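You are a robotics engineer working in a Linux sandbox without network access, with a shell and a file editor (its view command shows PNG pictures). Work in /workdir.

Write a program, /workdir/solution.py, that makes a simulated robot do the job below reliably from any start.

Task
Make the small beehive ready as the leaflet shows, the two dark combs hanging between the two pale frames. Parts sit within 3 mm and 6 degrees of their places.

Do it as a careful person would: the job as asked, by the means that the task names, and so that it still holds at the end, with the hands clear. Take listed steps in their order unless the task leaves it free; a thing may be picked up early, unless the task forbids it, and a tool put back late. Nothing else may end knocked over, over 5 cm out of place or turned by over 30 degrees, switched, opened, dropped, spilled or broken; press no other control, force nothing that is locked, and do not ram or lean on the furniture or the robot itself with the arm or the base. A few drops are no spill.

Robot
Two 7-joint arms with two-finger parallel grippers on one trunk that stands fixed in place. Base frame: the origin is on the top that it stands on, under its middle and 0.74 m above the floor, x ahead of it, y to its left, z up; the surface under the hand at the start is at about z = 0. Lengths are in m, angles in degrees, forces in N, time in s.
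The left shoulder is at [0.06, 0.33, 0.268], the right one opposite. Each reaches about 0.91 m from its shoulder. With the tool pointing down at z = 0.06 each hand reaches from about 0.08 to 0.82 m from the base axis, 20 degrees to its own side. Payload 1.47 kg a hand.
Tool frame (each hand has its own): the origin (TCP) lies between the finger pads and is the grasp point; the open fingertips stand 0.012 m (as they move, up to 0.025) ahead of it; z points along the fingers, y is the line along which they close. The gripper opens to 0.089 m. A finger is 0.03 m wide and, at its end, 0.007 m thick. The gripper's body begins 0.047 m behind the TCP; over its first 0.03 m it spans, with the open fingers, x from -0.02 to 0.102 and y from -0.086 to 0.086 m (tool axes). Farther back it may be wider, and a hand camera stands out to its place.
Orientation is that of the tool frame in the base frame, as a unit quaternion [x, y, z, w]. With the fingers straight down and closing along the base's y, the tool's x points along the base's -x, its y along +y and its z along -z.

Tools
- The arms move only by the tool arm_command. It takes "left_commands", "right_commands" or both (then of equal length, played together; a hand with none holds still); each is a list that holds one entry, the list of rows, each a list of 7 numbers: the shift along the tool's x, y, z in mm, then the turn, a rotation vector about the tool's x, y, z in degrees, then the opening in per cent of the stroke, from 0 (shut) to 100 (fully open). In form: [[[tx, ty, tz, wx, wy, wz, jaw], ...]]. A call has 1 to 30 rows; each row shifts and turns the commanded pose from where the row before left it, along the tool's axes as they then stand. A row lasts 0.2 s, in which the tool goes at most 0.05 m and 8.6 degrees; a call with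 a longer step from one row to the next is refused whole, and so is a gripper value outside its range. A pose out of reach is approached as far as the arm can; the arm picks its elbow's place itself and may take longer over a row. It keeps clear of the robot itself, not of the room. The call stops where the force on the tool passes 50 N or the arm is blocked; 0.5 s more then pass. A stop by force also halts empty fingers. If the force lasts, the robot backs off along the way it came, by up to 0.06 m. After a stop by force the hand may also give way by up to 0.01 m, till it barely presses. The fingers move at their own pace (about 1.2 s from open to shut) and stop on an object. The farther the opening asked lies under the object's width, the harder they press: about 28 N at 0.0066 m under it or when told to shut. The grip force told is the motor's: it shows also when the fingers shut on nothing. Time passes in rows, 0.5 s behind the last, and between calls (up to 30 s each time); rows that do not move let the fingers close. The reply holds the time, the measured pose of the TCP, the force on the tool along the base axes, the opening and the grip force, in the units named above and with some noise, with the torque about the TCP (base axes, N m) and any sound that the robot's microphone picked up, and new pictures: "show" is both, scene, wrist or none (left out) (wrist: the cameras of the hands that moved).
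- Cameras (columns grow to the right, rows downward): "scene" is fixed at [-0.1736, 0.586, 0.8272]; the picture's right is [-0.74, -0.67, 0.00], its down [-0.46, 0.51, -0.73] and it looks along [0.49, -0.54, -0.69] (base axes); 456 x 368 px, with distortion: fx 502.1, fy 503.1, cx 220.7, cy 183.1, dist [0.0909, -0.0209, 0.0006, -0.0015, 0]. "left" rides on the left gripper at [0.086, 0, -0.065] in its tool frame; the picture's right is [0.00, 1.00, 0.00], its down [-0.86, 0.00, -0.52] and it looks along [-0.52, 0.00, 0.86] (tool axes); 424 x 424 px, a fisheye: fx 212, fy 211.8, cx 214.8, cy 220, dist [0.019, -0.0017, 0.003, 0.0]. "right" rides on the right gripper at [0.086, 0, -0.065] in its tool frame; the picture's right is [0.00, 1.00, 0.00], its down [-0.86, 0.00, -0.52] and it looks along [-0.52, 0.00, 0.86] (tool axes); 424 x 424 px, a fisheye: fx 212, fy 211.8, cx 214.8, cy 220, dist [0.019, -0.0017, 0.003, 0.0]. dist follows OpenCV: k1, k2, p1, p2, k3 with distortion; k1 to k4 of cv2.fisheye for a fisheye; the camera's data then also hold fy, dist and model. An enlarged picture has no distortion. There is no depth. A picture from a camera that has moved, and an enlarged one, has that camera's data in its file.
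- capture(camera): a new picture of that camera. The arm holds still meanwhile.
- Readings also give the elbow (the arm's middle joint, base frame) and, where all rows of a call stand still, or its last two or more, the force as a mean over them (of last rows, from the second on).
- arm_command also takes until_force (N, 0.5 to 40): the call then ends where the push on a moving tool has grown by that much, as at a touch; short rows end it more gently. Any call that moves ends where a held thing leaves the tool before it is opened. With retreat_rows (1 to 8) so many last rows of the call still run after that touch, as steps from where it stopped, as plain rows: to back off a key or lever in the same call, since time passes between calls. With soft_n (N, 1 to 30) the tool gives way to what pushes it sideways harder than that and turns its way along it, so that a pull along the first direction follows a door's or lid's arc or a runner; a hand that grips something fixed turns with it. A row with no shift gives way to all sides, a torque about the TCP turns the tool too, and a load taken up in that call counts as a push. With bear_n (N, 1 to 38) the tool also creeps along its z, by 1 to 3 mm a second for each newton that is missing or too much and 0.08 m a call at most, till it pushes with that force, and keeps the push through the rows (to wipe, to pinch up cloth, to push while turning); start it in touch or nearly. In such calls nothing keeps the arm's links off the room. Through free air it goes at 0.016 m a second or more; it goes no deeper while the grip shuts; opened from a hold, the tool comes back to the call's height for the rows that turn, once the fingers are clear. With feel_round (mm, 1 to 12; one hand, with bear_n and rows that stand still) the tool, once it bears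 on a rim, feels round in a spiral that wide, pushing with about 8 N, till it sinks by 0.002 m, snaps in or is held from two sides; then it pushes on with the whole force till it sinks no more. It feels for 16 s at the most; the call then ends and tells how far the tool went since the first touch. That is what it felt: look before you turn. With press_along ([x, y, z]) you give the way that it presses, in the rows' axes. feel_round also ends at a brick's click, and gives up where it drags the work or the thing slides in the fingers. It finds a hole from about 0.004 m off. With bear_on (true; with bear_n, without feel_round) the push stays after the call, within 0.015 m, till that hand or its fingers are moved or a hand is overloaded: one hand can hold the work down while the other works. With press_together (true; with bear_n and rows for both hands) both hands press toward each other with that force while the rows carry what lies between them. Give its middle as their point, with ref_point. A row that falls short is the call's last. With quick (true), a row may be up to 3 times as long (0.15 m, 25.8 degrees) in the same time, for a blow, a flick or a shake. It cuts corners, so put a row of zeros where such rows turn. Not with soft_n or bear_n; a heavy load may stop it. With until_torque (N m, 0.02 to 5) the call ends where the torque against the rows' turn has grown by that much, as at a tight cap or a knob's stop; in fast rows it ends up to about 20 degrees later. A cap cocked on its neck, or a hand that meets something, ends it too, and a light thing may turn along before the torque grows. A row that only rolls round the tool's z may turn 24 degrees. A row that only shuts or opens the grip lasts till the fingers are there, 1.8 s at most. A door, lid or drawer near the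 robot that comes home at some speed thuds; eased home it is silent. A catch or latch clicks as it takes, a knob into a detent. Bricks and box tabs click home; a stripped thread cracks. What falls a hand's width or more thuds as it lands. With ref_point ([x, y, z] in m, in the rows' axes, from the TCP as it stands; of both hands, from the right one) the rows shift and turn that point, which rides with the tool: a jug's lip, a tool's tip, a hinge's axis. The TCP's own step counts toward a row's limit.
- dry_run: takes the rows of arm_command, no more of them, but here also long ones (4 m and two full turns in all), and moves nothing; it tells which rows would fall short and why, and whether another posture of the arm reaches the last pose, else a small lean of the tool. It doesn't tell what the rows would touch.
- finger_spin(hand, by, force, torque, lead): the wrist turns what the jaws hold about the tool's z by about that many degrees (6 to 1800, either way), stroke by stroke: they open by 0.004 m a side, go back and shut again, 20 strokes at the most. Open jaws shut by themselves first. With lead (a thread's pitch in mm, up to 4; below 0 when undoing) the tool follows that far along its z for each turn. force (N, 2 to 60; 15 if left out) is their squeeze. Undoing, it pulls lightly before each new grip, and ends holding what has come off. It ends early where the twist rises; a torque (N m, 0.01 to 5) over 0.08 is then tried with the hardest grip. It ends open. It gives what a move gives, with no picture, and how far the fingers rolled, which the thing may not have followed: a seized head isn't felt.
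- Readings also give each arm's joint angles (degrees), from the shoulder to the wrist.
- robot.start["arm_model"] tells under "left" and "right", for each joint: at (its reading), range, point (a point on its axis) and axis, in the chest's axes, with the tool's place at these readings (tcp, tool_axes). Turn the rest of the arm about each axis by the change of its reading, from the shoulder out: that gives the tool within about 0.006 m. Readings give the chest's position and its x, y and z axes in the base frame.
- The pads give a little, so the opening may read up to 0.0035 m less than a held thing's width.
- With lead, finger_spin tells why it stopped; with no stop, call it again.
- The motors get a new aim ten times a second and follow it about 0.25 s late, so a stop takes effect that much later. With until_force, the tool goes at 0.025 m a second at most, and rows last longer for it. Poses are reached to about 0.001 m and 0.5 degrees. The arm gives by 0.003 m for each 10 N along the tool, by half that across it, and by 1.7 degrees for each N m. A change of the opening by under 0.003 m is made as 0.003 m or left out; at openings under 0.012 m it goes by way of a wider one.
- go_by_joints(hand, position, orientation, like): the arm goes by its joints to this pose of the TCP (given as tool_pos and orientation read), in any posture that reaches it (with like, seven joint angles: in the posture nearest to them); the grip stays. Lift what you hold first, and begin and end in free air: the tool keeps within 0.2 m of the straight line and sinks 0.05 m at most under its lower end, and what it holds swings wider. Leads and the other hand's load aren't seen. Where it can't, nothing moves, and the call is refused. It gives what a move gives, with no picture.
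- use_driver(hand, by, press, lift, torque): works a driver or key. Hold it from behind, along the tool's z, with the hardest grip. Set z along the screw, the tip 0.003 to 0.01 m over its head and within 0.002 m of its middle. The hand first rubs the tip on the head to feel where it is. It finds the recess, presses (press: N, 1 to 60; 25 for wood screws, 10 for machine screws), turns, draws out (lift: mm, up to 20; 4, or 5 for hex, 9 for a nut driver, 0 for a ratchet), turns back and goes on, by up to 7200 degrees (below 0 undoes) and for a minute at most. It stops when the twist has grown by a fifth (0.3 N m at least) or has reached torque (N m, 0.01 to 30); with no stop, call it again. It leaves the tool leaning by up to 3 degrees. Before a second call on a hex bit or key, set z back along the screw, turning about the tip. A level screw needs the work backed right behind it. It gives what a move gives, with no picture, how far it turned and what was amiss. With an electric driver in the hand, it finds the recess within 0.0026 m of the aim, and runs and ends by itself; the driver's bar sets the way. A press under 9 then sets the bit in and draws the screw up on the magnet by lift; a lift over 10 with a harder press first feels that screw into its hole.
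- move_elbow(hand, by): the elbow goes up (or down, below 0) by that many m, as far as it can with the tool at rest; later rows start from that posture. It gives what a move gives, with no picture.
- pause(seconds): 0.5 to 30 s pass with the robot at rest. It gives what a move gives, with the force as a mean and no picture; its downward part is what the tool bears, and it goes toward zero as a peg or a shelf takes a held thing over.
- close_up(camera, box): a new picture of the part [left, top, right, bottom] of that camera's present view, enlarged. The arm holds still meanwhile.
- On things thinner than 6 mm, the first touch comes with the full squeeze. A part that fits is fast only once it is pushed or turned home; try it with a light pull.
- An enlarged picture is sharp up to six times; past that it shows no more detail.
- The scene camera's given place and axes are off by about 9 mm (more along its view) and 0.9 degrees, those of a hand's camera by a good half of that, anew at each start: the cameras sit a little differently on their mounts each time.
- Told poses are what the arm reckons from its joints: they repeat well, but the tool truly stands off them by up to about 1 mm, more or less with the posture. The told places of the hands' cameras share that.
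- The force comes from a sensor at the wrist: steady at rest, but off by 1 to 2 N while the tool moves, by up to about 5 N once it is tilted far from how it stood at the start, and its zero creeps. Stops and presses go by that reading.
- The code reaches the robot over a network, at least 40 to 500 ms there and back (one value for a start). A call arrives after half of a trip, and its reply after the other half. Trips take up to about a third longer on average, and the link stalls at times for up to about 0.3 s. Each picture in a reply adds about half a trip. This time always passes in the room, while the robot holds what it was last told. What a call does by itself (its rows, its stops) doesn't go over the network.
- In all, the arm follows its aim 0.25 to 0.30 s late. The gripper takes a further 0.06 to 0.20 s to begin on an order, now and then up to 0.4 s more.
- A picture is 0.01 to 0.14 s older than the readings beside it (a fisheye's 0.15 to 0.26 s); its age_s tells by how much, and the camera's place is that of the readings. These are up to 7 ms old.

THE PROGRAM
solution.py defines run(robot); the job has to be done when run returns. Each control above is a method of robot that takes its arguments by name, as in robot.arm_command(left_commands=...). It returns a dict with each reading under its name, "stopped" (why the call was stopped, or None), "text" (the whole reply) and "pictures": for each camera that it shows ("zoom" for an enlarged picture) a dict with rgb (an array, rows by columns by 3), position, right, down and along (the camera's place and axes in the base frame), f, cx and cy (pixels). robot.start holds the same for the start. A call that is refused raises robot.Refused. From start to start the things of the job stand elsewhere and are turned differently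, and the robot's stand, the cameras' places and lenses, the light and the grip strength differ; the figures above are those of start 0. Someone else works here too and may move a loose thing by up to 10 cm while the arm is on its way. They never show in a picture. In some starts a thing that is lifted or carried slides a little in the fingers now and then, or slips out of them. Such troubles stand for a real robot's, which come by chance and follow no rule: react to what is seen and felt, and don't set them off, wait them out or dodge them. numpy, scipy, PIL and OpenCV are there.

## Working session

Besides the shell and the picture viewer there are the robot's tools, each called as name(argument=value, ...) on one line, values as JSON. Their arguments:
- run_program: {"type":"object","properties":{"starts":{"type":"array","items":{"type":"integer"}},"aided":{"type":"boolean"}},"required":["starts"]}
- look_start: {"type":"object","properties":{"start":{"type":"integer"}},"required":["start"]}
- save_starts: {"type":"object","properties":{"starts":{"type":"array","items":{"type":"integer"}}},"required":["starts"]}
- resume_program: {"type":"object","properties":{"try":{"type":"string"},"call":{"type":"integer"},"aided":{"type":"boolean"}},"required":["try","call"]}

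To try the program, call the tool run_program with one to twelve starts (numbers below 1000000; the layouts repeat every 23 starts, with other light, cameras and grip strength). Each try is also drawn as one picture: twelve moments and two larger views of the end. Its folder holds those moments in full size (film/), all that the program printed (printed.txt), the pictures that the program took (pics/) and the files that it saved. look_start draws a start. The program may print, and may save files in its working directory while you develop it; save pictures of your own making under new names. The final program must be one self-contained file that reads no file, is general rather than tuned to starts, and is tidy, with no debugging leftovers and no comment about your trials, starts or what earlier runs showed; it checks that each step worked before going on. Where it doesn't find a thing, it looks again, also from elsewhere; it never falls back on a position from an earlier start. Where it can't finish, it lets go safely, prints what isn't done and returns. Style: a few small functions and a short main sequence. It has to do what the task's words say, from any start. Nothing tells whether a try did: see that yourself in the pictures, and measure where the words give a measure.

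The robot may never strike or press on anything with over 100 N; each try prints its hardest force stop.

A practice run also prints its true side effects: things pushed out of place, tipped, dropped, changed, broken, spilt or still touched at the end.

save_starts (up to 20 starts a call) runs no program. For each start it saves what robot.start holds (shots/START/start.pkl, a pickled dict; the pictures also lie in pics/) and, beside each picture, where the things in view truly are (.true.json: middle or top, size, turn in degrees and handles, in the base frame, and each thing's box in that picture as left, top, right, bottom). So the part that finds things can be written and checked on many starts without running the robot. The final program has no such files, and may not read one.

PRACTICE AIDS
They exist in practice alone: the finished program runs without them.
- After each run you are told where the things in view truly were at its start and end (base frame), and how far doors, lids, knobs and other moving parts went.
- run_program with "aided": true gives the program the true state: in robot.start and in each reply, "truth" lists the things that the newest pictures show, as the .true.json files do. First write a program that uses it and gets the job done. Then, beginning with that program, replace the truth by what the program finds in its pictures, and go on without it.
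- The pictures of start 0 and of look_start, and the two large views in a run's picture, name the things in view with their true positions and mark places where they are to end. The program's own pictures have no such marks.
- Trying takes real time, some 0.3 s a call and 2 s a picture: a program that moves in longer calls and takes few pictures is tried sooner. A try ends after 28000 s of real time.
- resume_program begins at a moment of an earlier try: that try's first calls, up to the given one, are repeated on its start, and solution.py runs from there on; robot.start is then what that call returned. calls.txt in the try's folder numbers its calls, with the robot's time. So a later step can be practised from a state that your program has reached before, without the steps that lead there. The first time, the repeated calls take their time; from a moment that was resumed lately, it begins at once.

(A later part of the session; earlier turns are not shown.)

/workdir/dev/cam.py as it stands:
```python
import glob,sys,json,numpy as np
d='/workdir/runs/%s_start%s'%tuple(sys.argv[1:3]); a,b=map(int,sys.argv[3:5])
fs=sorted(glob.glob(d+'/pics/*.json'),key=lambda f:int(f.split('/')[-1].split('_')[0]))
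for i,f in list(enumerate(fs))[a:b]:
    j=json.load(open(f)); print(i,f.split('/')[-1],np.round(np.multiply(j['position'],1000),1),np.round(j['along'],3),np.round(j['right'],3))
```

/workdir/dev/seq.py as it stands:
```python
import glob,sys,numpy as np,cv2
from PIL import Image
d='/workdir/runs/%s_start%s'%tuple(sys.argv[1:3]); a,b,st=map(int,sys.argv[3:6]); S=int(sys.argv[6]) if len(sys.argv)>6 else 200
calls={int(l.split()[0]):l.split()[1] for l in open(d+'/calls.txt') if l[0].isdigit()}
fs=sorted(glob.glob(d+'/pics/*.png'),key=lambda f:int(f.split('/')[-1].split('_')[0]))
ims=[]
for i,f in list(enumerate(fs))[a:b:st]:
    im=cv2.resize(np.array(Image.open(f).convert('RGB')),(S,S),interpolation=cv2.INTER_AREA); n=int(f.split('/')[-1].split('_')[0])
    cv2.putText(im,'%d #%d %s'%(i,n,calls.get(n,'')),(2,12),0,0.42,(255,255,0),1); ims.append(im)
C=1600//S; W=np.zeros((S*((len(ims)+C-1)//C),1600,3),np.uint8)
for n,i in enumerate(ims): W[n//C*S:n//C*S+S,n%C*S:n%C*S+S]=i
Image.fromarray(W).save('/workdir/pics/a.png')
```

run_program(starts=[253,254,255,256,257,267,270,272,273,274,275,284])

```text
start 253: the program ran to its end; ended at 1013 s after 551 calls; force stops 0; side effects: none; picture: runs/041_start253/film.png
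truly, at the start (base frame, m): hive box middle [0.341, -0.004, 0.06], turned -13.0 degrees; foundation frame middle [0.259, 0.253, 0.062], turned -96.0 degrees; comb frame middle [0.268, 0.332, 0.062], turned -96.0 degrees; comb frame middle [0.255, 0.213, 0.062], turned -96.0 degrees; foundation frame middle [0.263, 0.293, 0.062], turned -96.0 degrees; queen excluder middle [0.273, 0.38, 0.061], turned -96.0 degrees; entrance slide middle [0.29, 0.474, 0.005], turned -15.0 degrees; feeder trough middle [0.617, 0.343, 0.049], turned 99.0 degrees; cork float middle [0.119, 0.028, 0.045], turned -89.0 degrees; cork float middle [0.479, 0.329, 0.045], turned -179.0 degrees; crown board middle [0.269, -0.279, 0.012], turned -87.0 degrees; queen cage middle [0.177, -0.502, 0.027], turned -133.0 degrees; feed bung middle [0.381, -0.572, 0.01], turned 16.0 degrees; hive roof middle [0.508, -0.269, 0.029], turned 176.0 degrees; frame holder middle [0.265, 0.313, 0.051], turned -96.0 degrees; leaflet middle [0.637, 0.069, 0.133], turned -81.0 degrees
truly, at the end (base frame, m): hive box middle [0.34, -0.003, 0.06], turned -13.0 degrees; foundation frame middle [0.366, 0.005, 0.066], turned 167.0 degrees; comb frame middle [0.331, 0.014, 0.066], turned -13.0 degrees; comb frame middle [0.296, 0.023, 0.066], turned -13.0 degrees; foundation frame middle [0.261, 0.031, 0.066], turned 166.0 degrees; entrance slide middle [0.287, -0.056, 0.042], turned -13.0 degrees; feeder trough middle [0.423, -0.009, 0.061], turned 167.0 degrees; cork float middle [0.418, -0.032, 0.061], turned -13.0 degrees; crown board middle [0.343, 0.01, 0.124], turned -13.0 degrees; queen cage middle [0.314, 0.017, 0.106], turned 66.0 degrees; hive roof middle [0.342, 0.012, 0.135], turned -14.0 degrees

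start 254: the program ran to its end; ended at 1016 s after 599 calls; force stops 0; side effects: none; picture: runs/041_start254/film.png
truly, at the start (base frame, m): hive box middle [0.224, 0.133, 0.06], turned -180.0 degrees; foundation frame middle [0.279, 0.318, 0.062], turned -67.0 degrees; comb frame middle [0.247, 0.392, 0.062], turned -67.0 degrees; comb frame middle [0.294, 0.282, 0.062], turned -67.0 degrees; foundation frame middle [0.263, 0.355, 0.062], turned -67.0 degrees; queen excluder middle [0.228, 0.436, 0.061], turned -67.0 degrees; entrance slide middle [0.221, 0.644, 0.005], turned 157.0 degrees; feeder trough middle [0.458, 0.398, 0.049], turned 156.0 degrees; cork float middle [0.424, 0.564, 0.045], turned 80.0 degrees; cork float middle [0.466, 0.243, 0.045], turned 46.0 degrees; crown board middle [0.219, -0.115, 0.012], turned -7.0 degrees; queen cage middle [0.164, -0.283, 0.027], turned -125.0 degrees; feed bung middle [0.344, -0.356, 0.01], turned -38.0 degrees; hive roof middle [0.49, -0.089, 0.029], turned -88.0 degrees; frame holder middle [0.255, 0.374, 0.051], turned -67.0 degrees; leaflet middle [0.653, 0.35, 0.133], turned -85.0 degrees
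truly, at the end (base frame, m): hive box middle [0.224, 0.133, 0.06], turned -180.0 degrees; entrance slide middle [0.264, 0.197, 0.042], turned -180.0 degrees; hive roof middle [0.225, 0.119, 0.135], turned 1.0 degrees; cherry jar middle [0.265, -0.94, 0.041], turned -10.0 degrees; boiler thermometer middle [0.39, -0.98, 0.102], turned -90.0 degrees; cherry jar middle [0.265, -1.03, 0.041], turned -50.0 degrees

start 255: the program ran to its end; ended at 1026 s after 593 calls; force stops 0; side effects: none; picture: runs/041_start255/film.png
truly, at the start (base frame, m): hive box middle [0.322, -0.231, 0.06], turned 165.0 degrees; foundation frame middle [0.216, 0.007, 0.062], turned -93.0 degrees; comb frame middle [0.22, 0.087, 0.062], turned -93.0 degrees; comb frame middle [0.214, -0.033, 0.062], turned -93.0 degrees; foundation frame middle [0.218, 0.047, 0.062], turned -93.0 degrees; queen excluder middle [0.222, 0.135, 0.061], turned -93.0 degrees; entrance slide middle [0.441, 0.139, 0.005], turned 64.0 degrees; feeder trough middle [0.421, 0.021, 0.049], turned -159.0 degrees; cork float middle [0.524, 0.146, 0.045], turned -60.0 degrees; cork float middle [0.3, 0.274, 0.045], turned 153.0 degrees; crown board middle [0.12, -0.53, 0.012], turned -19.0 degrees; queen cage middle [0.291, -0.841, 0.027], turned -139.0 degrees; feed bung middle [0.08, -0.672, 0.01], turned -73.0 degrees; hive roof middle [0.432, -0.654, 0.029], turned -112.0 degrees; leaflet middle [0.596, -0.22, 0.133], turned -94.0 degrees; frame holder middle [0.219, 0.067, 0.051], turned -93.0 degrees
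truly, at the end (base frame, m): hive box middle [0.322, -0.231, 0.06], turned 165.0 degrees; foundation frame middle [0.4, -0.267, 0.066], turned -15.0 degrees; comb frame middle [0.366, -0.258, 0.066], turned -15.0 degrees; comb frame middle [0.33, -0.247, 0.066], turned 165.0 degrees; foundation frame middle [0.296, -0.239, 0.066], turned -15.0 degrees; queen excluder middle [0.272, -0.233, 0.061], turned -15.0 degrees; entrance slide middle [0.376, -0.18, 0.042], turned 166.0 degrees; feeder trough middle [0.24, -0.225, 0.061], turned 165.0 degrees; cork float middle [0.234, -0.248, 0.061], turned 165.0 degrees; cork float middle [0.246, -0.201, 0.061], turned -15.0 degrees; crown board middle [0.319, -0.245, 0.124], turned 165.0 degrees; hive roof middle [0.318, -0.245, 0.135], turned -15.0 degrees; cage holder middle [0.232, -0.695, 0.025], turned -90.0 degrees

start 256: the program ran to its end; ended at 1130 s after 757 calls; force stops 0; side effects: none; picture: runs/041_start256/film.png
truly, at the start (base frame, m): hive box middle [0.331, -0.246, 0.06], turned -15.0 degrees; foundation frame middle [0.229, -0.024, 0.062], turned -72.0 degrees; comb frame middle [0.204, 0.052, 0.062], turned -72.0 degrees; comb frame middle [0.241, -0.062, 0.062], turned -72.0 degrees; foundation frame middle [0.216, 0.014, 0.062], turned -72.0 degrees; queen excluder middle [0.19, 0.098, 0.061], turned -72.0 degrees; entrance slide middle [0.45, 0.036, 0.005], turned 93.0 degrees; feeder trough middle [0.403, 0.304, 0.049], turned -73.0 degrees; cork float middle [0.402, -0.063, 0.045], turned -23.0 degrees; cork float middle [0.393, 0.109, 0.045], turned -54.0 degrees; crown board middle [0.183, -0.473, 0.012], turned -176.0 degrees; queen cage middle [0.201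, -0.591, 0.027], turned -139.0 degrees; feed bung middle [0.274, -0.743, 0.01], turned 105.0 degrees; hive roof middle [0.512, -0.576, 0.029], turned -97.0 degrees; frame holder middle [0.21, 0.033, 0.051], turned -72.0 degrees; leaflet middle [0.661, -0.141, 0.133], turned -91.0 degrees
truly, at the end (base frame, m): hive box middle [0.331, -0.246, 0.06], turned -15.0 degrees; comb frame middle [0.323, -0.229, 0.066], turned -15.0 degrees; entrance slide middle [0.277, -0.297, 0.042], turned -16.0 degrees; feeder trough middle [0.413, -0.253, 0.061], turned 165.0 degrees; crown board middle [0.336, -0.232, 0.124], turned -15.0 degrees; queen cage middle [0.306, -0.225, 0.106], turned -68.0 degrees; feed bung middle [0.415, -0.253, 0.123], turned 163.0 degrees; hive roof middle [0.336, -0.232, 0.135], turned -15.0 degrees; cage holder middle [0.282, -0.645, 0.025], turned -90.0 degrees
crown board: it would not go in
feed bung: it is not to be seen

start 257: the program ran to its end; ended at 943 s after 549 calls; force stops 0; side effects: none; picture: runs/041_start257/film.png
truly, at the start (base frame, m): hive box middle [0.276, 0.152, 0.06], turned -94.0 degrees; foundation frame middle [0.234, 0.372, 0.062], turned -102.0 degrees; comb frame middle [0.251, 0.451, 0.062], turned -102.0 degrees; comb frame middle [0.226, 0.333, 0.062], turned -102.0 degrees; foundation frame middle [0.242, 0.411, 0.062], turned -102.0 degrees; queen excluder middle [0.26, 0.498, 0.061], turned -102.0 degrees; entrance slide middle [0.368, 0.374, 0.005], turned -62.0 degrees; feeder trough middle [0.327, 0.651, 0.049], turned -79.0 degrees; cork float middle [0.455, 0.128, 0.045], turned 20.0 degrees; cork float middle [0.511, 0.504, 0.045], turned 10.0 degrees; crown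 board middle [0.146, -0.117, 0.012], turned -82.0 degrees; queen cage middle [0.435, -0.328, 0.027], turned -106.0 degrees; feed bung middle [0.31, -0.421, 0.01], turned 58.0 degrees; hive roof middle [0.396, -0.155, 0.029], turned -87.0 degrees; leaflet middle [0.641, 0.219, 0.133], turned -83.0 degrees; honey crock middle [0.63, -0.3, 0.05], turned -90.0 degrees
truly, at the end (base frame, m): hive box middle [0.276, 0.152, 0.06], turned -94.0 degrees; entrance slide middle [0.215, 0.195, 0.042], turned -94.0 degrees; hive roof middle [0.291, 0.15, 0.135], turned 86.0 degrees; cherry jar middle [0.215, -0.99, 0.041], turned -10.0 degrees; boiler thermometer middle [0.34, -1.03, 0.102], turned -90.0 degrees

start 267: the program ran to its end; ended at 1289 s after 678 calls; force stops 0; side effects: none; picture: runs/041_start267/film.png
truly, at the start (base frame, m): hive box middle [0.298, 0.058, 0.06], turned -176.0 degrees; foundation frame middle [0.263, 0.336, 0.062], turned -114.0 degrees; comb frame middle [0.296, 0.409, 0.062], turned -114.0 degrees; comb frame middle [0.247, 0.299, 0.062], turned -114.0 degrees; foundation frame middle [0.28, 0.372, 0.062], turned -114.0 degrees; queen excluder middle [0.316, 0.452, 0.061], turned -114.0 degrees; entrance slide middle [0.474, 0.471, 0.005], turned -54.0 degrees; feeder trough middle [0.47, 0.314, 0.049], turned 129.0 degrees; cork float middle [0.492, 0.412, 0.045], turned 9.0 degrees; cork float middle [0.328, 0.618, 0.045], turned 97.0 degrees; crown board middle [0.17, -0.15, 0.012], turned -4.0 degrees; queen cage middle [0.479, -0.398, 0.027], turned 30.0 degrees; feed bung middle [0.292, -0.257, 0.018], turned -17.0 degrees; hive roof middle [0.498, -0.194, 0.029], turned -89.0 degrees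; leaflet middle [0.655, 0.192, 0.133], turned -93.0 degrees; frame holder middle [0.288, 0.39, 0.051], turned -114.0 degrees
truly, at the end (base frame, m): hive box middle [0.298, 0.058, 0.06], turned -177.0 degrees; foundation frame middle [0.383, 0.049, 0.066], turned -177.0 degrees; comb frame middle [0.311, 0.044, 0.066], turned -177.0 degrees; comb frame middle [0.348, 0.047, 0.066], turned -176.0 degrees; foundation frame middle [0.275, 0.041, 0.066], turned -177.0 degrees; queen excluder middle [0.25, 0.041, 0.061], turned -177.0 degrees; entrance slide middle [0.334, 0.124, 0.042], turned -177.0 degrees; feeder trough middle [0.217, 0.038, 0.061], turned -177.0 degrees; cork float middle [0.216, 0.063, 0.061], turned 3.0 degrees; cork float middle [0.219, 0.014, 0.061], turned -177.0 degrees; crown board middle [0.298, 0.043, 0.124], turned -177.0 degrees; queen cage middle [0.33, 0.045, 0.106], turned 60.0 degrees; feed bung middle [0.218, 0.037, 0.123], turned 168.0 degrees; hive roof middle [0.3, 0.044, 0.135], turned 3.0 degrees; cherry jar middle [0.265, -1.04, 0.041], turned -10.0 degrees
entrance slide: it did not come up
entrance slide: the fingers met something

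start 270: the program ran to its end; ended at 850 s after 570 calls; force stops 0; side effects: none; picture: runs/041_start270/film.png
truly, at the start (base frame, m): hive box middle [0.226, -0.253, 0.06], turned -90.0 degrees; foundation frame middle [0.171, -0.035, 0.062], turned -74.0 degrees; comb frame middle [0.149, 0.042, 0.062], turned -74.0 degrees; comb frame middle [0.182, -0.073, 0.062], turned -74.0 degrees; foundation frame middle [0.16, 0.003, 0.062], turned -74.0 degrees; queen excluder middle [0.135, 0.088, 0.061], turned -74.0 degrees; entrance slide middle [0.137, 0.183, 0.005], turned -138.0 degrees; feeder trough middle [0.445, -0.258, 0.049], turned 126.0 degrees; cork float middle [0.41, -0.085, 0.045], turned -148.0 degrees; cork float middle [0.319, 0.093, 0.045], turned 50.0 degrees; crown board middle [0.173, -0.48, 0.012], turned -172.0 degrees; queen cage middle [0.155, -0.616, 0.027], turned -17.0 degrees; feed bung middle [0.264, -0.767, 0.01], turned -128.0 degrees; hive roof middle [0.42, -0.596, 0.029], turned 84.0 degrees; cage holder middle [0.232, -0.695, 0.025], turned -90.0 degrees; leaflet middle [0.621, -0.192, 0.133], turned -92.0 degrees
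truly, at the end (base frame, m): hive box middle [0.226, -0.253, 0.06], turned -90.0 degrees; foundation frame middle [0.24, -0.168, 0.066], turned -90.0 degrees; comb frame middle [0.241, -0.203, 0.066], turned -90.0 degrees; comb frame middle [0.242, -0.24, 0.066], turned 90.0 degrees; foundation frame middle [0.242, -0.276, 0.066], turned -90.0 degrees; queen excluder middle [0.241, -0.301, 0.061], turned -90.0 degrees; entrance slide middle [0.163, -0.212, 0.042], turned -90.0 degrees; feeder trough middle [0.241, -0.333, 0.061], turned 90.0 degrees; cork float middle [0.267, -0.334, 0.061], turned -91.0 degrees; cork float middle [0.216, -0.334, 0.061], turned 0.0 degrees; crown board middle [0.241, -0.252, 0.124], turned -90.0 degrees; queen cage middle [0.241, -0.22, 0.106], turned 75.0 degrees; feed bung middle [0.241, -0.333, 0.123], turned -39.0 degrees; hive roof middle [0.241, -0.252, 0.135], turned 90.0 degrees; cage holder middle [0.232, -0.695, 0.025], turned -90.0 degrees

start 272: the program ran to its end; ended at 1083 s after 635 calls; force stops 0; side effects: none; picture: runs/041_start272/film.png
truly, at the start (base frame, m): hive box middle [0.326, -0.096, 0.06], turned 165.0 degrees; foundation frame middle [0.265, 0.101, 0.062], turned -91.0 degrees; comb frame middle [0.266, 0.181, 0.062], turned -91.0 degrees; comb frame middle [0.264, 0.061, 0.062], turned -91.0 degrees; foundation frame middle [0.265, 0.141, 0.062], turned -91.0 degrees; queen excluder middle [0.267, 0.229, 0.061], turned -91.0 degrees; entrance slide middle [0.421, 0.353, 0.005], turned 104.0 degrees; feeder trough middle [0.467, 0.098, 0.049], turned 114.0 degrees; cork float middle [0.075, 0.087, 0.045], turned 80.0 degrees; cork float middle [0.293, 0.428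, 0.045], turned 141.0 degrees; crown board middle [0.22, -0.36, 0.012], turned 91.0 degrees; queen cage middle [0.379, -0.594, 0.027], turned -91.0 degrees; feed bung middle [0.344, -0.443, 0.01], turned -164.0 degrees; hive roof middle [0.507, -0.409, 0.029], turned -77.0 degrees; frame holder middle [0.266, 0.161, 0.051], turned -91.0 degrees; leaflet middle [0.664, 0.04, 0.133], turned -82.0 degrees
truly, at the end (base frame, m): hive box middle [0.327, -0.096, 0.06], turned 165.0 degrees; foundation frame middle [0.3, -0.104, 0.066], turned 165.0 degrees; comb frame middle [0.37, -0.122, 0.066], turned 165.0 degrees; comb frame middle [0.335, -0.113, 0.066], turned 165.0 degrees; foundation frame middle [0.405, -0.132, 0.066], turned 165.0 degrees; queen excluder middle [0.277, -0.096, 0.061], turned -15.0 degrees; entrance slide middle [0.381, -0.044, 0.042], turned 165.0 degrees; feeder trough middle [0.244, -0.088, 0.061], turned 165.0 degrees; cork float middle [0.238, -0.112, 0.061], turned -16.0 degrees; cork float middle [0.251, -0.064, 0.061], turned 165.0 degrees; crown board middle [0.323, -0.109, 0.124], turned 165.0 degrees; queen cage middle [0.353, -0.117, 0.106], turned -77.0 degrees; feed bung middle [0.244, -0.088, 0.123], turned -152.0 degrees; hive roof middle [0.323, -0.11, 0.135], turned -15.0 degrees
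float: it slipped out of the fingers

start 273: the program ran to its end; ended at 893 s after 566 calls; force stops 0; side effects: none; picture: runs/041_start273/film.png
truly, at the start (base frame, m): hive box middle [0.22, -0.161, 0.06], turned -171.0 degrees; foundation frame middle [0.303, 0.045, 0.062], turned -83.0 degrees; comb frame middle [0.294, 0.124, 0.062], turned -83.0 degrees; comb frame middle [0.308, 0.005, 0.062], turned -83.0 degrees; foundation frame middle [0.298, 0.085, 0.062], turned -83.0 degrees; queen excluder middle [0.288, 0.172, 0.061], turned -83.0 degrees; entrance slide middle [0.229, 0.199, 0.008], turned -62.0 degrees; feeder trough middle [0.47, -0.007, 0.049], turned -32.0 degrees; cork float middle [0.425, 0.126, 0.045], turned -76.0 degrees; cork float middle [0.157, 0.04, 0.045], turned 88.0 degrees; crown board middle [0.286, -0.408, 0.012], turned -86.0 degrees; queen cage middle [0.384, -0.701, 0.027], turned 141.0 degrees; feed bung middle [0.097, -0.522, 0.01], turned 66.0 degrees; hive roof middle [0.51, -0.51, 0.029], turned -97.0 degrees; leaflet middle [0.668, -0.105, 0.133], turned -87.0 degrees; frame holder middle [0.296, 0.104, 0.051], turned -83.0 degrees
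truly, at the end (base frame, m): hive box middle [0.22, -0.161, 0.06], turned -171.0 degrees; foundation frame middle [0.306, -0.163, 0.066], turned 9.0 degrees; comb frame middle [0.271, -0.168, 0.066], turned 9.0 degrees; comb frame middle [0.236, -0.174, 0.066], turned 9.0 degrees; foundation frame middle [0.199, -0.178, 0.066], turned -171.0 degrees; queen excluder middle [0.174, -0.184, 0.061], turned -171.0 degrees; entrance slide middle [0.251, -0.092, 0.042], turned -171.0 degrees; feeder trough middle [0.143, -0.188, 0.061], turned -171.0 degrees; cork float middle [0.138, -0.163, 0.061], turned 99.0 degrees; cork float middle [0.147, -0.213, 0.061], turned -171.0 degrees; crown board middle [0.223, -0.176, 0.124], turned -172.0 degrees; feed bung middle [0.143, -0.187, 0.123], turned -137.0 degrees; hive roof middle [0.223, -0.175, 0.135], turned -171.0 degrees; cage holder middle [0.282, -0.645, 0.025], turned -90.0 degrees

start 274: the program ran to its end; ended at 1188 s after 700 calls; force stops 0; side effects: none; picture: runs/041_start274/film.png
truly, at the start (base frame, m): hive box middle [0.343, 0.213, 0.06], turned 161.0 degrees; foundation frame middle [0.367, 0.464, 0.062], turned -86.0 degrees; comb frame middle [0.361, 0.543, 0.062], turned -86.0 degrees; comb frame middle [0.369, 0.424, 0.062], turned -86.0 degrees; foundation frame middle [0.364, 0.504, 0.062], turned -86.0 degrees; queen excluder middle [0.358, 0.591, 0.061], turned -86.0 degrees; entrance slide middle [0.511, 0.545, 0.005], turned 154.0 degrees; feeder trough middle [0.586, 0.61, 0.049], turned -94.0 degrees; cork float middle [0.252, 0.443, 0.045], turned 13.0 degrees; cork float middle [0.158, 0.529, 0.045], turned -177.0 degrees; crown board middle [0.208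, -0.071, 0.012], turned 171.0 degrees; queen cage middle [0.391, -0.307, 0.027], turned 13.0 degrees; feed bung middle [0.196, -0.322, 0.01], turned 150.0 degrees; hive roof middle [0.476, -0.09, 0.029], turned -84.0 degrees; frame holder middle [0.363, 0.524, 0.051], turned -86.0 degrees; leaflet middle [0.682, 0.302, 0.133], turned -84.0 degrees
truly, at the end (base frame, m): hive box middle [0.342, 0.213, 0.06], turned 161.0 degrees; entrance slide middle [0.401, 0.26, 0.042], turned 161.0 degrees; hive roof middle [0.337, 0.199, 0.135], turned -19.0 degrees; cherry jar middle [0.265, -0.94, 0.041], turned -10.0 degrees; boiler thermometer middle [0.39, -0.98, 0.102], turned -90.0 degrees; cherry jar middle [0.265, -1.03, 0.041], turned -50.0 degrees
comb: it slipped out of the fingers
feed bung: it is not where it was

start 275: the program ran to its end; ended at 931 s after 564 calls; force stops 0; side effects: hive slide is still touched; picture: runs/041_start275/film.png
truly, at the start (base frame, m): hive box middle [0.311, 0.199, 0.06], turned -88.0 degrees; foundation frame middle [0.228, 0.454, 0.062], turned -117.0 degrees; comb frame middle [0.265, 0.526, 0.062], turned -117.0 degrees; comb frame middle [0.21, 0.419, 0.062], turned -117.0 degrees; foundation frame middle [0.247, 0.49, 0.062], turned -117.0 degrees; queen excluder middle [0.287, 0.568, 0.061], turned -117.0 degrees; entrance slide middle [0.185, 0.267, 0.005], turned 90.0 degrees; feeder trough middle [0.458, 0.456, 0.049], turned -97.0 degrees; cork float middle [0.489, 0.239, 0.045], turned -170.0 degrees; cork float middle [0.448, 0.568, 0.045], turned 162.0 degrees; crown board middle [0.192, -0.053, 0.012], turned -173.0 degrees; queen cage middle [0.374, -0.17, 0.027],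 turned 141.0 degrees; feed bung middle [0.286, -0.172, 0.01], turned 52.0 degrees; hive roof middle [0.508, -0.114, 0.029], turned 87.0 degrees; frame holder middle [0.256, 0.508, 0.051], turned -117.0 degrees
truly, at the end (base frame, m): hive box middle [0.311, 0.2, 0.06], turned -88.0 degrees; foundation frame middle [0.323, 0.285, 0.066], turned 93.0 degrees; comb frame middle [0.326, 0.213, 0.066], turned 92.0 degrees; comb frame middle [0.324, 0.249, 0.066], turned -88.0 degrees; foundation frame middle [0.326, 0.177, 0.066], turned 92.0 degrees; queen excluder middle [0.328, 0.153, 0.061], turned 92.0 degrees; entrance slide middle [0.127, 0.234, 0.161], turned -3.0 degrees; feeder trough middle [0.329, 0.119, 0.061], turned 92.0 degrees; cork float middle [0.303, 0.117, 0.061], turned 92.0 degrees; cork float middle [0.354, 0.119, 0.061], turned -178.0 degrees; crown board middle [0.192, -0.053, 0.012], turned -173.0 degrees; queen cage middle [0.374, -0.17, 0.027], turned 141.0 degrees; feed bung middle [0.286, -0.172, 0.01], turned 52.0 degrees; hive roof middle [0.508, -0.114, 0.029], turned 87.0 degrees; frame holder middle [0.256, 0.508, 0.051], turned -117.0 degrees; cherry jar middle [0.265, -0.94, 0.041], turned -10.0 degrees
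entrance slide: the left arm has no free way
entrance slide: the grip missed
entrance slide: the left arm has no free way
entrance slide: the left arm has no free way
entrance slide: the left arm has no free way
entrance slide: the left arm has no free way
entrance slide: the left arm has no free way
entrance slide: the left arm has no free way
Stopped: the left arm has no free way. Not done: entrance slide, crown board, feed bung, queen cage, roof

start 284: the program ran to its end; ended at 986 s after 599 calls; force stops 0; side effects: none; picture: runs/041_start284/film.png
truly, at the start (base frame, m): hive box middle [0.278, -0.024, 0.06], turned 4.0 degrees; foundation frame middle [0.29, 0.199, 0.062], turned -103.0 degrees; comb frame middle [0.308, 0.277, 0.062], turned -103.0 degrees; comb frame middle [0.282, 0.16, 0.062], turned -103.0 degrees; foundation frame middle [0.299, 0.238, 0.062], turned -103.0 degrees; queen excluder middle [0.319, 0.323, 0.061], turned -103.0 degrees; entrance slide middle [0.329, 0.485, 0.005], turned -140.0 degrees; feeder trough middle [0.224, 0.48, 0.049], turned -54.0 degrees; cork float middle [0.473, -0.006, 0.045], turned -124.0 degrees; cork float middle [0.465, 0.204, 0.045], turned -60.0 degrees; crown board middle [0.287, -0.286, 0.012], turned -89.0 degrees; queen cage middle [0.108, -0.446, 0.027], turned 50.0 degrees; feed bung middle [0.117, -0.216, 0.01], turned -89.0 degrees; hive roof middle [0.468, -0.302, 0.029], turned -90.0 degrees; frame holder middle [0.304, 0.257, 0.051], turned -103.0 degrees; leaflet middle [0.643, 0.099, 0.133], turned -89.0 degrees
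truly, at the end (base frame, m): hive box middle [0.278, -0.024, 0.06], turned 4.0 degrees; foundation frame middle [0.192, -0.016, 0.066], turned 5.0 degrees; comb frame middle [0.264, -0.012, 0.066], turned -176.0 degrees; comb frame middle [0.228, -0.013, 0.066], turned -176.0 degrees; foundation frame middle [0.301, -0.009, 0.066], turned -176.0 degrees; queen excluder middle [0.324, -0.008, 0.061], turned -176.0 degrees; entrance slide middle [0.242, -0.091, 0.042], turned 4.0 degrees; feeder trough middle [0.357, -0.005, 0.061], turned -176.0 degrees; cork float middle [0.357, 0.019, 0.061], turned -86.0 degrees; cork float middle [0.36, -0.032, 0.061], turned 4.0 degrees; crown board middle [0.277, -0.011, 0.124], turned 4.0 degrees; queen cage middle [0.246, -0.014, 0.106], turned 48.0 degrees; feed bung middle [0.359, -0.006, 0.123], turned -143.0 degrees; hive roof middle [0.276, -0.009, 0.135], turned -176.0 degrees
```

```bash
cd /workdir/dev; sed -n '/^def free_spots/,$p' ../src/e_plan.py | sed -n '/^def route/,/^def [a-z_]*(.*$/p' | head -70; grep -n "^def " ../src/e_plan.py; tail -75 ../runs/041_start275/calls.txt | awk '{printf "%s:%s:%s ",$1,$2,substr($4,1,5)}'; echo; n=$(ls ../runs/041_start275/pics/*.json | wc -l); python3 cam.py 041 275 $((n-34)) $n; python3 seq.py 041 275 $((n-34)) $n 1 200
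```

```text
def route(arm, poses, things):
    """Joint angles that lead to the last pose, in a posture that suits them all."""
    end = posture(arm.chain, poses)[1]
    if end is None:
        raise Refusal(f"the {arm.name} arm can't reach there")
    ends = arm.angles, end
    raised = [arm.chain.solve(shift(z=90) @ arm.chain.forward(angles)[0], angles) for angles in ends]
    high = [np.r_[angles[0], HIGH, angles[6]] for angles in ends]
    margins = 12, max(2, min(leeway(arm, angles, things) for angles in ends) - 5)
    for margin, stops in product(margins, ([], raised[:1], raised[1:], raised, high[:1], high[1:], high,
                                           [raised[0], *high], [*high, raised[1]], [raised[0], *high, raised[1]])):
        if all(angles is not None for angles in stops) and all(
                clear(arm, a, b, things, margin) for a, b in zip([arm.angles, *stops], [*stops, end])):
            return [*stops, end]
    raise Refusal(f"the {arm.name} arm has no free way")


ALL_ROUND = range(0, 360, 30)
GRASPS = {
    EXCLUDER: grasps((0, 0, 98), 5, 24, (90, 270), (0, 12, 24)),
    TROUGH: grasps((0, 0, 97), 4.8, 24, (0, 180), (0, 12, 24)),
    FLOAT: grasps((0, 0, 90), 12, 20, (0, 90, 180, 270), (0, 12, 24), aside=5),
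    COMB: grasps((0, 0, 88), 20, 16, (90, 270), (0, 10), margin=4),
    FOUNDATION: grasps((0, 0, 88), 18, 13, (90, 270), (0, 10), margin=4),
    CROWN: grasps((16.8, 0, 22.5), 15.5, 13, (90, 270), (0, 12, 24)),
    BUNG: grasps((0, 0, 20.5), 36, 12, ALL_ROUND, (0, 12, 24, 32), aside=7),
    CAGE: grasps((0, 0, 54), 24, 14, ALL_ROUND, (0, 12, 24, 32), aside=7),
    ROOF: grasps((0, 0, 57), 19, 17, (0, 180), (0, 12, 24)),
    SLIDE: [Grasp(shift(0, -22, 44) @ turn("x", lean) @ down(yaw), 14, abs(lean - 10) + (yaw == 270) * 40)
            for lean in (0, 10, 20, 30) for yaw in (90, 270)],
}
SIDE_EDGES = [grasp for y in (-8, -18)
              for grasp in grasps((0, y, 15), 50, 12, (90, 270), (0, 12, 24, 36), margin=10, T=inv(ON_KNOB))]
PAD = np.array([(x, 0, -z) for x in range(-12, 13, 3) for z in range(2, 27, 3)])
LEANS = 0, 0, 8, -8, 18, -18, 30, -30, 45, -45


def pinches(part, things, seed):
8:def down(yaw, lean=0):
21:def grasps(top, width, depth, yaws, leans, aside=0, margin=8, cost=0, T=np.eye(4)):
28:def room(mover, things):
40:def hand_at(T, gap):
44:def lowest(*things):
48:def backed(T, gap):
53:def lifted(T, grasp, shape):
59:def posture(chain, poses, bend=0.6):
76:def strain(chain, poses, gap, things):
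88:def approach(shape, T, grasp):
94:def station(chain, shape, T, grasp, things):
101:def choose(arms, shape, start, choices, goals, things, failed=()):
115:def free_spots(shape, T, things):
125:def leeway(arm, angles, things):
129:def clear(arm, start, end, things, margin):
140:def route(arm, poses, things):
177:def pinches(part, things, seed):
208:def offers(arms, shape, poses, choices, things, failed=()):
216:def meeting(giver, held, taker, grasp, things):
235:def apart(held, grasp):
242:def choose_handover(givers, takers, things):
255:def handovers(givers, helpers, takers, things):
264:def shoves(part, way, things):
279:def choose_push(arms, part, things):
428:772.2:go_by 429:773.4:pause 430:773.5:captu 431:775.3:go_by 432:776.5:pause 433:776.6:captu 434:779.0:go_by 435:780.1:pause 436:780.3:captu 437:781.9:go_by 438:783.1:pause 439:783.2:captu 440:786.2:go_by 441:789.1:go_by 442:790.4:go_by 443:791.5:pause 444:791.7:captu 445:793.9:go_by 446:795.0:pause 447:795.2:captu 448:797.6:go_by 449:798.7:pause 450:798.8:captu 451:800.6:go_by 452:801.7:pause 453:801.9:captu 454:804.3:go_by 455:805.4:pause 456:805.6:captu 457:808.6:go_by 458:811.5:go_by 459:844.1:go_by 460:846.1:go_by 461:847.2:pause 462:847.4:close 463:849.5:go_by 464:852.2:go_by 465:853.4:pause 466:853.5:close 467:855.7:go_by 468:858.4:go_by 469:859.6:pause 470:859.7:close 471:891.0:arm_c 472:892.7:go_by 473:894.4:go_by 474:896.2:go_by 475:897.6:go_by 476:898.8:go_by 477:900.4:arm_c 478:901.5:pause 479:901.6:close 480:904.3:arm_c 481:905.4:pause 482:905.7:close 483:907.5:arm_c 484:908.4:arm_c 485:909.2:arm_c 486:910.0:arm_c 487:912.5:arm_c 488:914.4:arm_c 489:916.3:arm_c 490:919.7:arm_c 491:921.5:arm_c 492:922.4:arm_c 493:923.3:arm_c 494:924.1:arm_c 495:925.0:arm_c 496:925.9:arm_c 497:926.8:arm_c 498:927.6:arm_c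 499:928.5:arm_c 500:929.3:arm_c 501:930.2:arm_c 502:931.1:arm_c 
64 322_zoom.json [433.6 263.7 314.2] [-0.655 -0.03  -0.755] [ 0.044 -0.999  0.002]
65 325_zoom.json [423.8 253.8 302.3] [-0.656 -0.03  -0.754] [ 0.044 -0.999  0.001]
66 332_zoom.json [423.9 252.1 191.8] [-0.649 -0.023 -0.76 ] [ 0.036 -0.999 -0.001]
67 340_zoom.json [439.  255.2 252.3] [-0.654 -0.036 -0.755] [ 0.045 -0.999  0.009]
68 342_zoom.json [439.  255.2 252.3] [-0.654 -0.036 -0.755] [ 0.045 -0.999  0.009]
69 346_zoom.json [151.9 494.8 243.7] [ 0.458 -0.238 -0.857] [ 0.46   0.888 -0.001]
70 349_zoom.json [150.4 495.3 221.2] [ 0.468 -0.242 -0.85 ] [ 0.46   0.888 -0.   ]
71 358_zoom.json [418.4 298.8 330.6] [-0.515 -0.024 -0.857] [ 0.045 -0.999  0.001]
72 361_zoom.json [408.3 288.9 318.9] [-0.515 -0.023 -0.857] [ 0.044 -0.999  0.001]
73 367_zoom.json [409.7 288.8 209.2] [-0.508 -0.021 -0.861] [ 0.045 -0.999 -0.002]
74 375_zoom.json [407.7 288.1 277.2] [-0.508 -0.021 -0.861] [ 0.045 -0.999 -0.002]
75 377_zoom.json [407.7 288.1 277.3] [-0.508 -0.021 -0.861] [ 0.045 -0.999 -0.002]
76 392_zoom.json [ 92.9 115.7 342.7] [ 0.465  0.23  -0.855] [-0.441  0.898  0.001]
77 395_zoom.json [243.1  78.  303.4] [-0.305  0.419 -0.856] [-0.808 -0.589 -0.001]
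78 398_zoom.json [253.8 232.6 344. ] [-0.358 -0.372 -0.856] [ 0.718 -0.696  0.002]
79 411_zoom.json [141.6  75.3 223.7] [-0.016  0.678 -0.735] [-1.    -0.021  0.001]
80 414_zoom.json [140.6  98.3 109.9] [-0.01   0.686 -0.727] [-1.    -0.015 -0.001]
81 518_zoom.json [140.3  96.4 228.9] [-0.006  0.631 -0.776] [-1.    -0.013 -0.003]
82 521_zoom.json [139.1 112.1 121. ] [-0.013  0.63  -0.776] [-1.    -0.013  0.007]
83 533_left.json [276.5 670.1 463.4] [-0.519  0.001 -0.855] [ 0.002 -1.    -0.002]
84 536_left.json [456.1 630.2 463.6] [-0.519  0.    -0.855] [ 0.002 -1.    -0.002]
85 539_left.json [505.9 370.3 463.4] [-0.517 -0.001 -0.856] [ 0.001 -1.     0.   ]
86 542_left.json [526.6 102.  463.3] [-0.517 -0.001 -0.856] [ 0.001 -1.     0.001]
87 545_left.json [286.4 131.5 462.9] [-0.517 -0.001 -0.856] [ 0.001 -1.     0.001]
88 550_right.json [ 276.8 -670.3  464.9] [-0.515  0.001 -0.857] [-0.    -1.    -0.001]
89 553_right.json [ 453.7 -630.9  464.9] [-0.516  0.001 -0.857] [-0.    -1.    -0.001]
90 556_right.json [ 505.3 -371.5  465.4] [-0.515  0.001 -0.857] [-0.001 -1.    -0.   ]
91 559_right.json [ 525.2 -101.   465.5] [-0.515  0.001 -0.857] [-0.001 -1.    -0.   ]
92 562_right.json [ 285.9 -129.7  465.2] [-0.515  0.001 -0.857] [-0.001 -1.    -0.001]
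93 569_zoom.json [ 86.  194.8 343.3] [ 0.467  0.216 -0.857] [-0.422  0.906 -0.001]
94 573_zoom.json [235.8 155.  303.5] [-0.298  0.422 -0.856] [-0.819 -0.574  0.003]
95 578_zoom.json [249.1 308.9 342.9] [-0.367 -0.367 -0.855] [ 0.704 -0.71   0.002]
96 591_zoom.json [116.9  68.7 212.9] [ 0.034  0.756 -0.654] [-0.999  0.044 -0.002]
97 594_zoom.json [119.6 104.4 101.2] [ 0.042  0.76  -0.648] [-0.999  0.052 -0.004]
```

View /workdir/runs/041_start275/film.png

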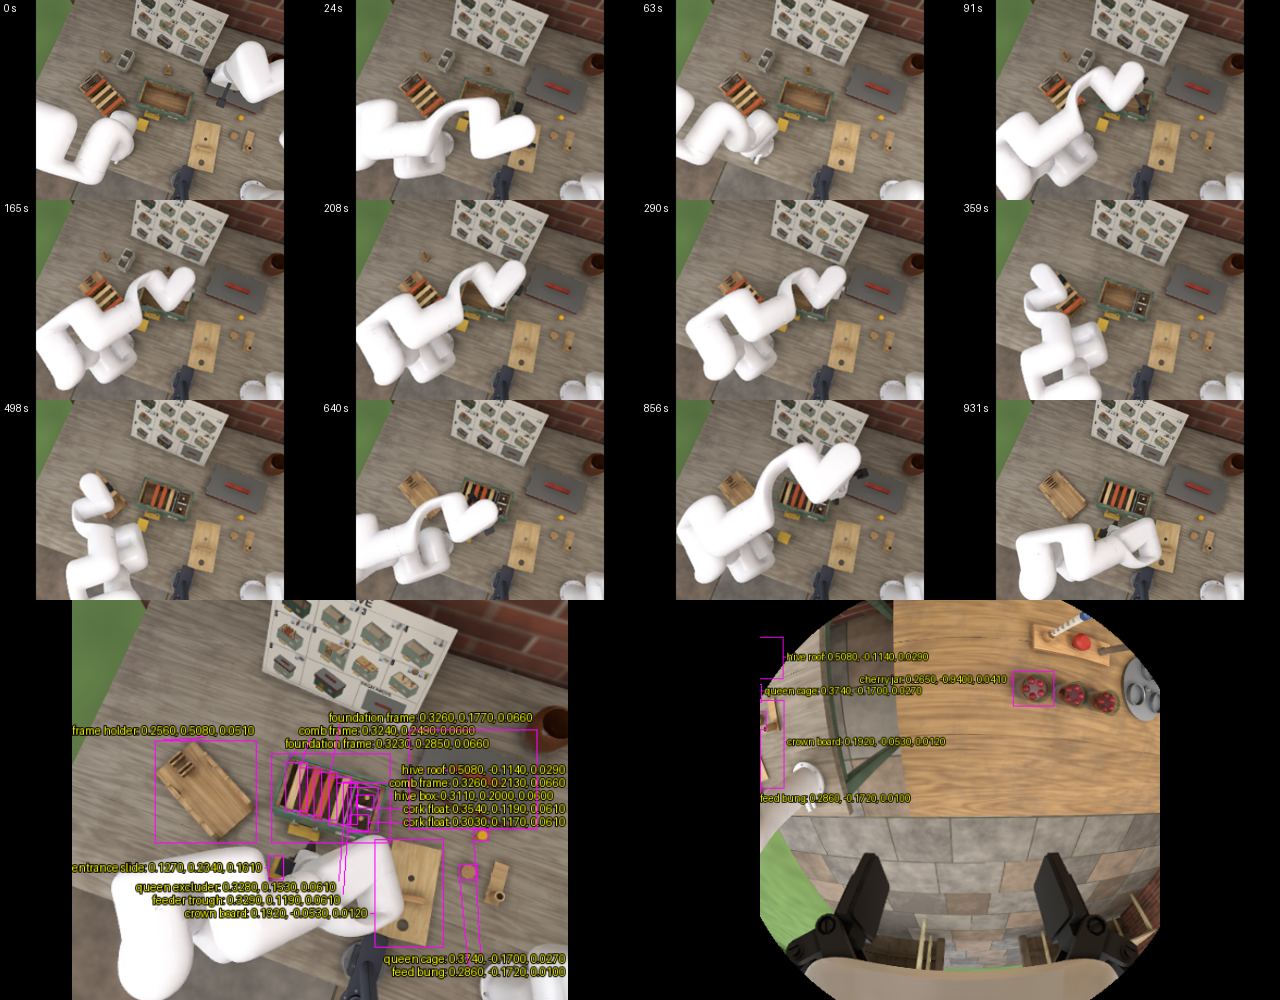

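View /workdir/pics/a.png

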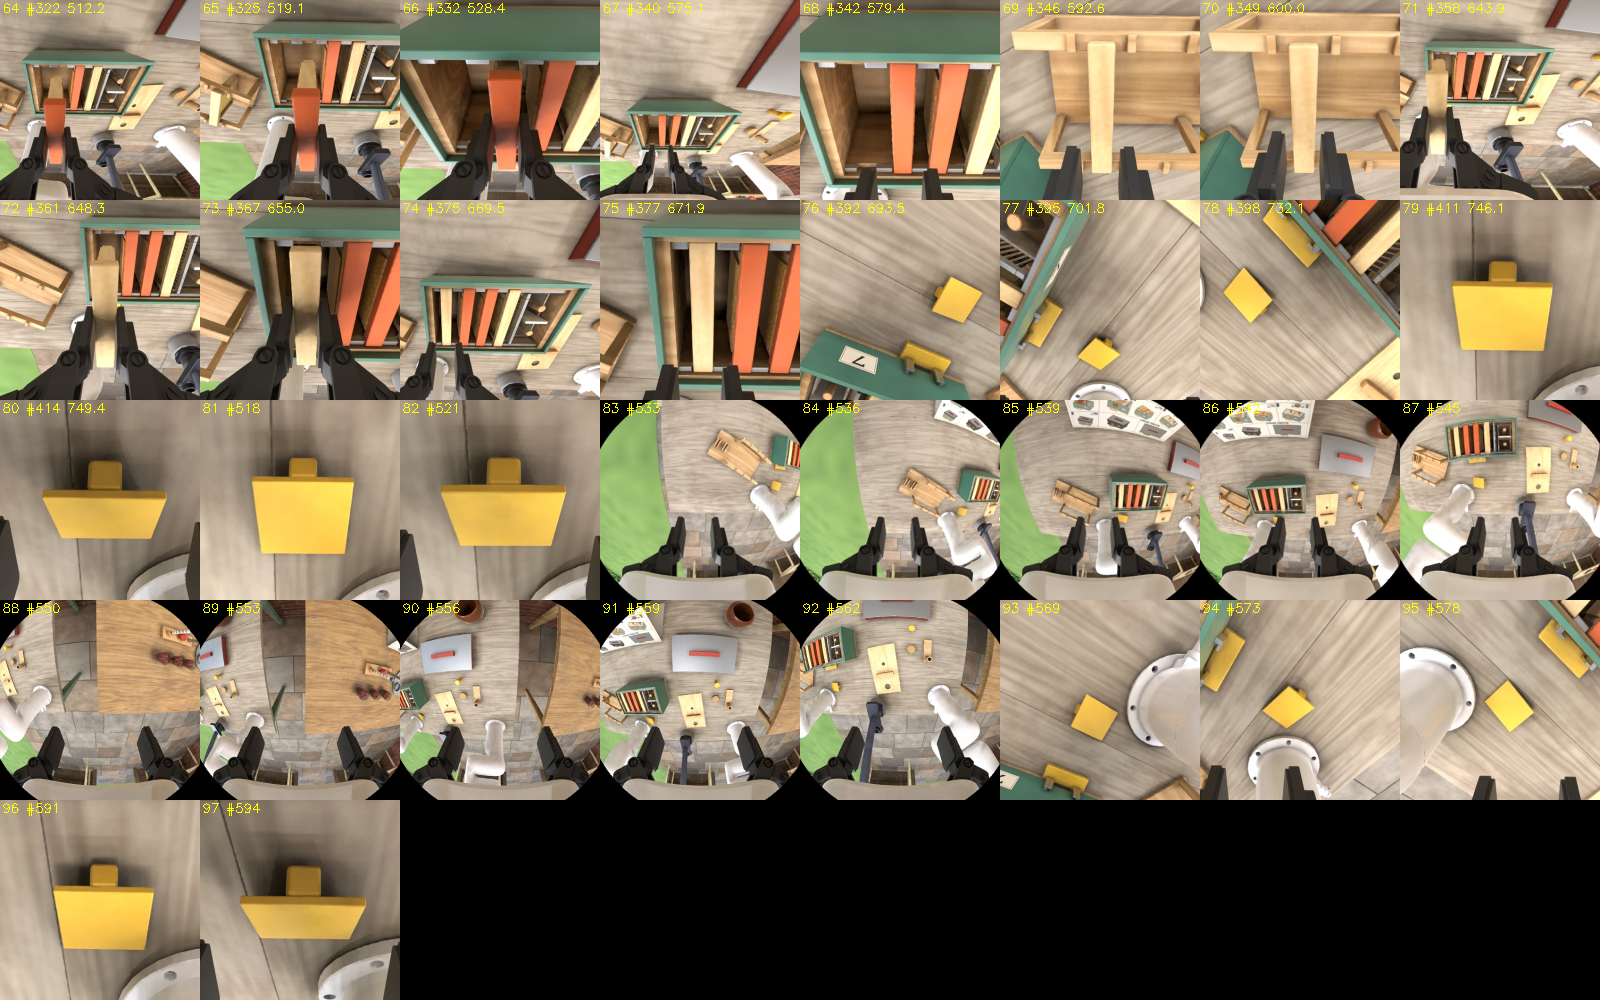

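```bash
cd /workdir; sed -n 120,260p src/e_plan.py
```

```text
    gaps = np.min([thing.distance_to_box(places) for thing in things], axis=0)
    return [shift(*place) @ turn("z", yaw) @ rest
            for place in np.array(places)[gaps > shape.radius + 20][:24:3] for yaw in range(0, 360, 90)]


def leeway(arm, angles, things):
    return min(room(mover, things) for mover in arm.movers(arm.chain.forward(angles)[0]))


def clear(arm, start, end, things, margin):
    """Whether the hand and its load keep high and free while the joints go from start to end."""
    floor = min(CARRY, lowest(*arm.movers(arm.T))) - 15
    for angles in np.linspace(start, end, 3 + int(abs(end - start).max() / 0.1))[1:-1]:
        movers = arm.movers(arm.chain.forward(angles)[0])
        if (lowest(*movers) < floor or leeway(arm, angles, things) < margin
                or room(movers[1], [arm.chain.neighbour]) < 0):
            return False
    return True


def route(arm, poses, things):
    """Joint angles that lead to the last pose, in a posture that suits them all."""
    end = posture(arm.chain, poses)[1]
    if end is None:
        raise Refusal(f"the {arm.name} arm can't reach there")
    ends = arm.angles, end
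    raised = [arm.chain.solve(shift(z=90) @ arm.chain.forward(angles)[0], angles) for angles in ends]
    high = [np.r_[angles[0], HIGH, angles[6]] for angles in ends]
    margins = 12, max(2, min(leeway(arm, angles, things) for angles in ends) - 5)
    for margin, stops in product(margins, ([], raised[:1], raised[1:], raised, high[:1], high[1:], high,
                                           [raised[0], *high], [*high, raised[1]], [raised[0], *high, raised[1]])):
        if all(angles is not None for angles in stops) and all(
                clear(arm, a, b, things, margin) for a, b in zip([arm.angles, *stops], [*stops, end])):
            return [*stops, end]
    raise Refusal(f"the {arm.name} arm has no free way")


ALL_ROUND = range(0, 360, 30)
GRASPS = {
    EXCLUDER: grasps((0, 0, 98), 5, 24, (90, 270), (0, 12, 24)),
    TROUGH: grasps((0, 0, 97), 4.8, 24, (0, 180), (0, 12, 24)),
    FLOAT: grasps((0, 0, 90), 12, 20, (0, 90, 180, 270), (0, 12, 24), aside=5),
    COMB: grasps((0, 0, 88), 20, 16, (90, 270), (0, 10), margin=4),
    FOUNDATION: grasps((0, 0, 88), 18, 13, (90, 270), (0, 10), margin=4),
    CROWN: grasps((16.8, 0, 22.5), 15.5, 13, (90, 270), (0, 12, 24)),
    BUNG: grasps((0, 0, 20.5), 36, 12, ALL_ROUND, (0, 12, 24, 32), aside=7),
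    CAGE: grasps((0, 0, 54), 24, 14, ALL_ROUND, (0, 12, 24, 32), aside=7),
    ROOF: grasps((0, 0, 57), 19, 17, (0, 180), (0, 12, 24)),
    SLIDE: [Grasp(shift(0, -22, 44) @ turn("x", lean) @ down(yaw), 14, abs(lean - 10) + (yaw == 270) * 40)
            for lean in (0, 10, 20, 30) for yaw in (90, 270)],
}
SIDE_EDGES = [grasp for y in (-8, -18)
              for grasp in grasps((0, y, 15), 50, 12, (90, 270), (0, 12, 24, 36), margin=10, T=inv(ON_KNOB))]
PAD = np.array([(x, 0, -z) for x in range(-12, 13, 3) for z in range(2, 27, 3)])
LEANS = 0, 0, 8, -8, 18, -18, 30, -30, 45, -45


def pinches(part, things, seed):
    """Grasps of any kind that may lift a part from where it lies, the firmest first."""
    random, shape, found = np.random.default_rng(seed), part.shape, {}
    solids = [solid for solid in shape.solids if min(*np.ptp(solid[0], axis=0), np.ptp(solid[1])) > 2]
    for outline, heights, *_ in islice(cycle(solids), 12000):
        corners = np.array([(*corner, z) for corner in outline for z in heights])
        side = np.diff(outline, axis=0, append=outline[:1])[random.integers(len(outline))]
        y = np.r_[-side[1], side[0], 0] / norm(side) if random.random() < 0.7 else np.r_[0, 0, random.choice(SIDES)]
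        width, x = np.ptp(corners @ y), np.cross(y, -part.T[2, :3])
        if width > 70 or norm(x) < 0.5:
            continue
        spot, lean, margin = random.uniform(corners.min(0), corners.max(0)), *map(random.choice, (LEANS, (6, 10)))
        x /= norm(x)
        tips = (pose(spot + y * ((corners.mean(0) - spot) @ y), np.c_[x, y, np.cross(x, y)])
                @ turn("y", lean) @ shift(*random.uniform((-10, 0, 0), (10, 0, 12))))
        pads = [apply(tips, PAD + (0, s * (width / 2 - 0.6), 0)) for s in SIDES]
        touch = PAD[np.maximum(*map(shape.distance, pads)) < 0]
        if len(touch) > 3:
            lever = norm(apply(tips, touch.mean(0)) - shape.skin.mean(0)) / (2 + norm(touch.std(0)))
            slant = 1 - norm(np.cross(y, part.T[2, :3]))
            cost = 30 + 4 * lever + 200 / len(touch) + abs(lean) / 2 + 60 * slant - 2 * margin
            found.setdefault((*y.round(1), lean), []).append(Grasp(tips, width, cost, margin))

    def free(grasp):
        wide, shut = (hand_at(part.T @ grasp.T, gap)[0] for gap in (grasp.gap, grasp.width + 1))
        return room(wide, [part, *things]) > 1.5 and room(shut, things) > 1 and room(shut, [part]) > -0.7

    return [grasp for kind in found.values()
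            for grasp in islice(filter(free, sorted(kind, key=lambda grasp: grasp.cost)), 4)]


def offers(arms, shape, poses, choices, things, failed=()):
    """The (strain, arm, grasp) with which a part can be had at one of these poses, easiest first."""
    found = [(grasp.cost + 40 * failed.count((arm, grasp))
              + min(station(arm.chain, shape, T, grasp, things) for T in poses), arm, grasp)
             for arm, grasp in product(arms, choices)]
    return sorted((offer for offer in found if offer[0] < np.inf), key=lambda offer: offer[0])


def meeting(giver, held, taker, grasp, things):
    """The easiest (strain, pose of the part) at which one hand can take it from the other."""
    across = giver.side * (grasp.T - held.T)[:3, 2]
    ahead = np.cross(across, (held.T + grasp.T)[:3, :3] @ (0.05, 0, -1))
    axes = np.array([ahead, across, np.cross(ahead, across)])
    upright = pose(axes=axes / norm(axes, axis=1)[:, None]) @ pose(-(held.T + grasp.T)[:3, 3] / 2)
    best = np.inf, None
    for x, yaw, tilt in product((380, 320), (0, -30, 30), (0, -20, 20)):
        T = shift(x, 0, 280) @ turn("z", yaw) @ turn("x", tilt) @ upright
        cost = 0
        for arm, own, other in ((giver, held, grasp), (taker, grasp, held)):
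            if cost < best[0]:
                cost += strain(arm.chain, (T @ own.T, T @ own.T @ shift(z=-80)), own.gap,
                               [*things, *hand_at(T @ other.T, other.width)])
        if cost < best[0]:
            best = cost, T
    return best


def apart(held, grasp):
    """Whether two hands have room on one part."""
    fingers, wrist = hand_at(shift(z=999) @ grasp.T, grasp.gap)
    other = hand_at(shift(z=999) @ held.T, held.gap)
    return room(fingers, other) > 0 and room(wrist, other) > 4


def choose_handover(givers, takers, things):
    """Of these offers, the easiest (strain, giver, its grasp, taker, its grasp, meeting)."""
    best = np.inf, None, None, None, None, None
    pairs = sorted(((a[0] + b[0], *a[1:], *b[1:]) for a, b in product(givers, takers) if a[1] is not b[1]),
                   key=lambda pair: pair[0])
    for cost, *hands in islice((pair for pair in pairs if apart(pair[2], pair[4])), 40):
        if cost + 15 < best[0]:
            more, T = meeting(*hands, things)
            if cost + more < best[0]:
                best = cost + more, *hands, T
    return best


def handovers(givers, helpers, takers, things):
    """The handovers that lead from a giver to a taker, by way of a helper if need be."""
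    for chain in ([givers, takers], *[[givers, [helper], takers] for helper in helpers]):
        plans = [choose_handover(*pair, things) for pair in zip(chain, chain[1:])]
        if all(plan[0] < np.inf for plan in plans):
            return [plan[1:] for plan in plans]
```

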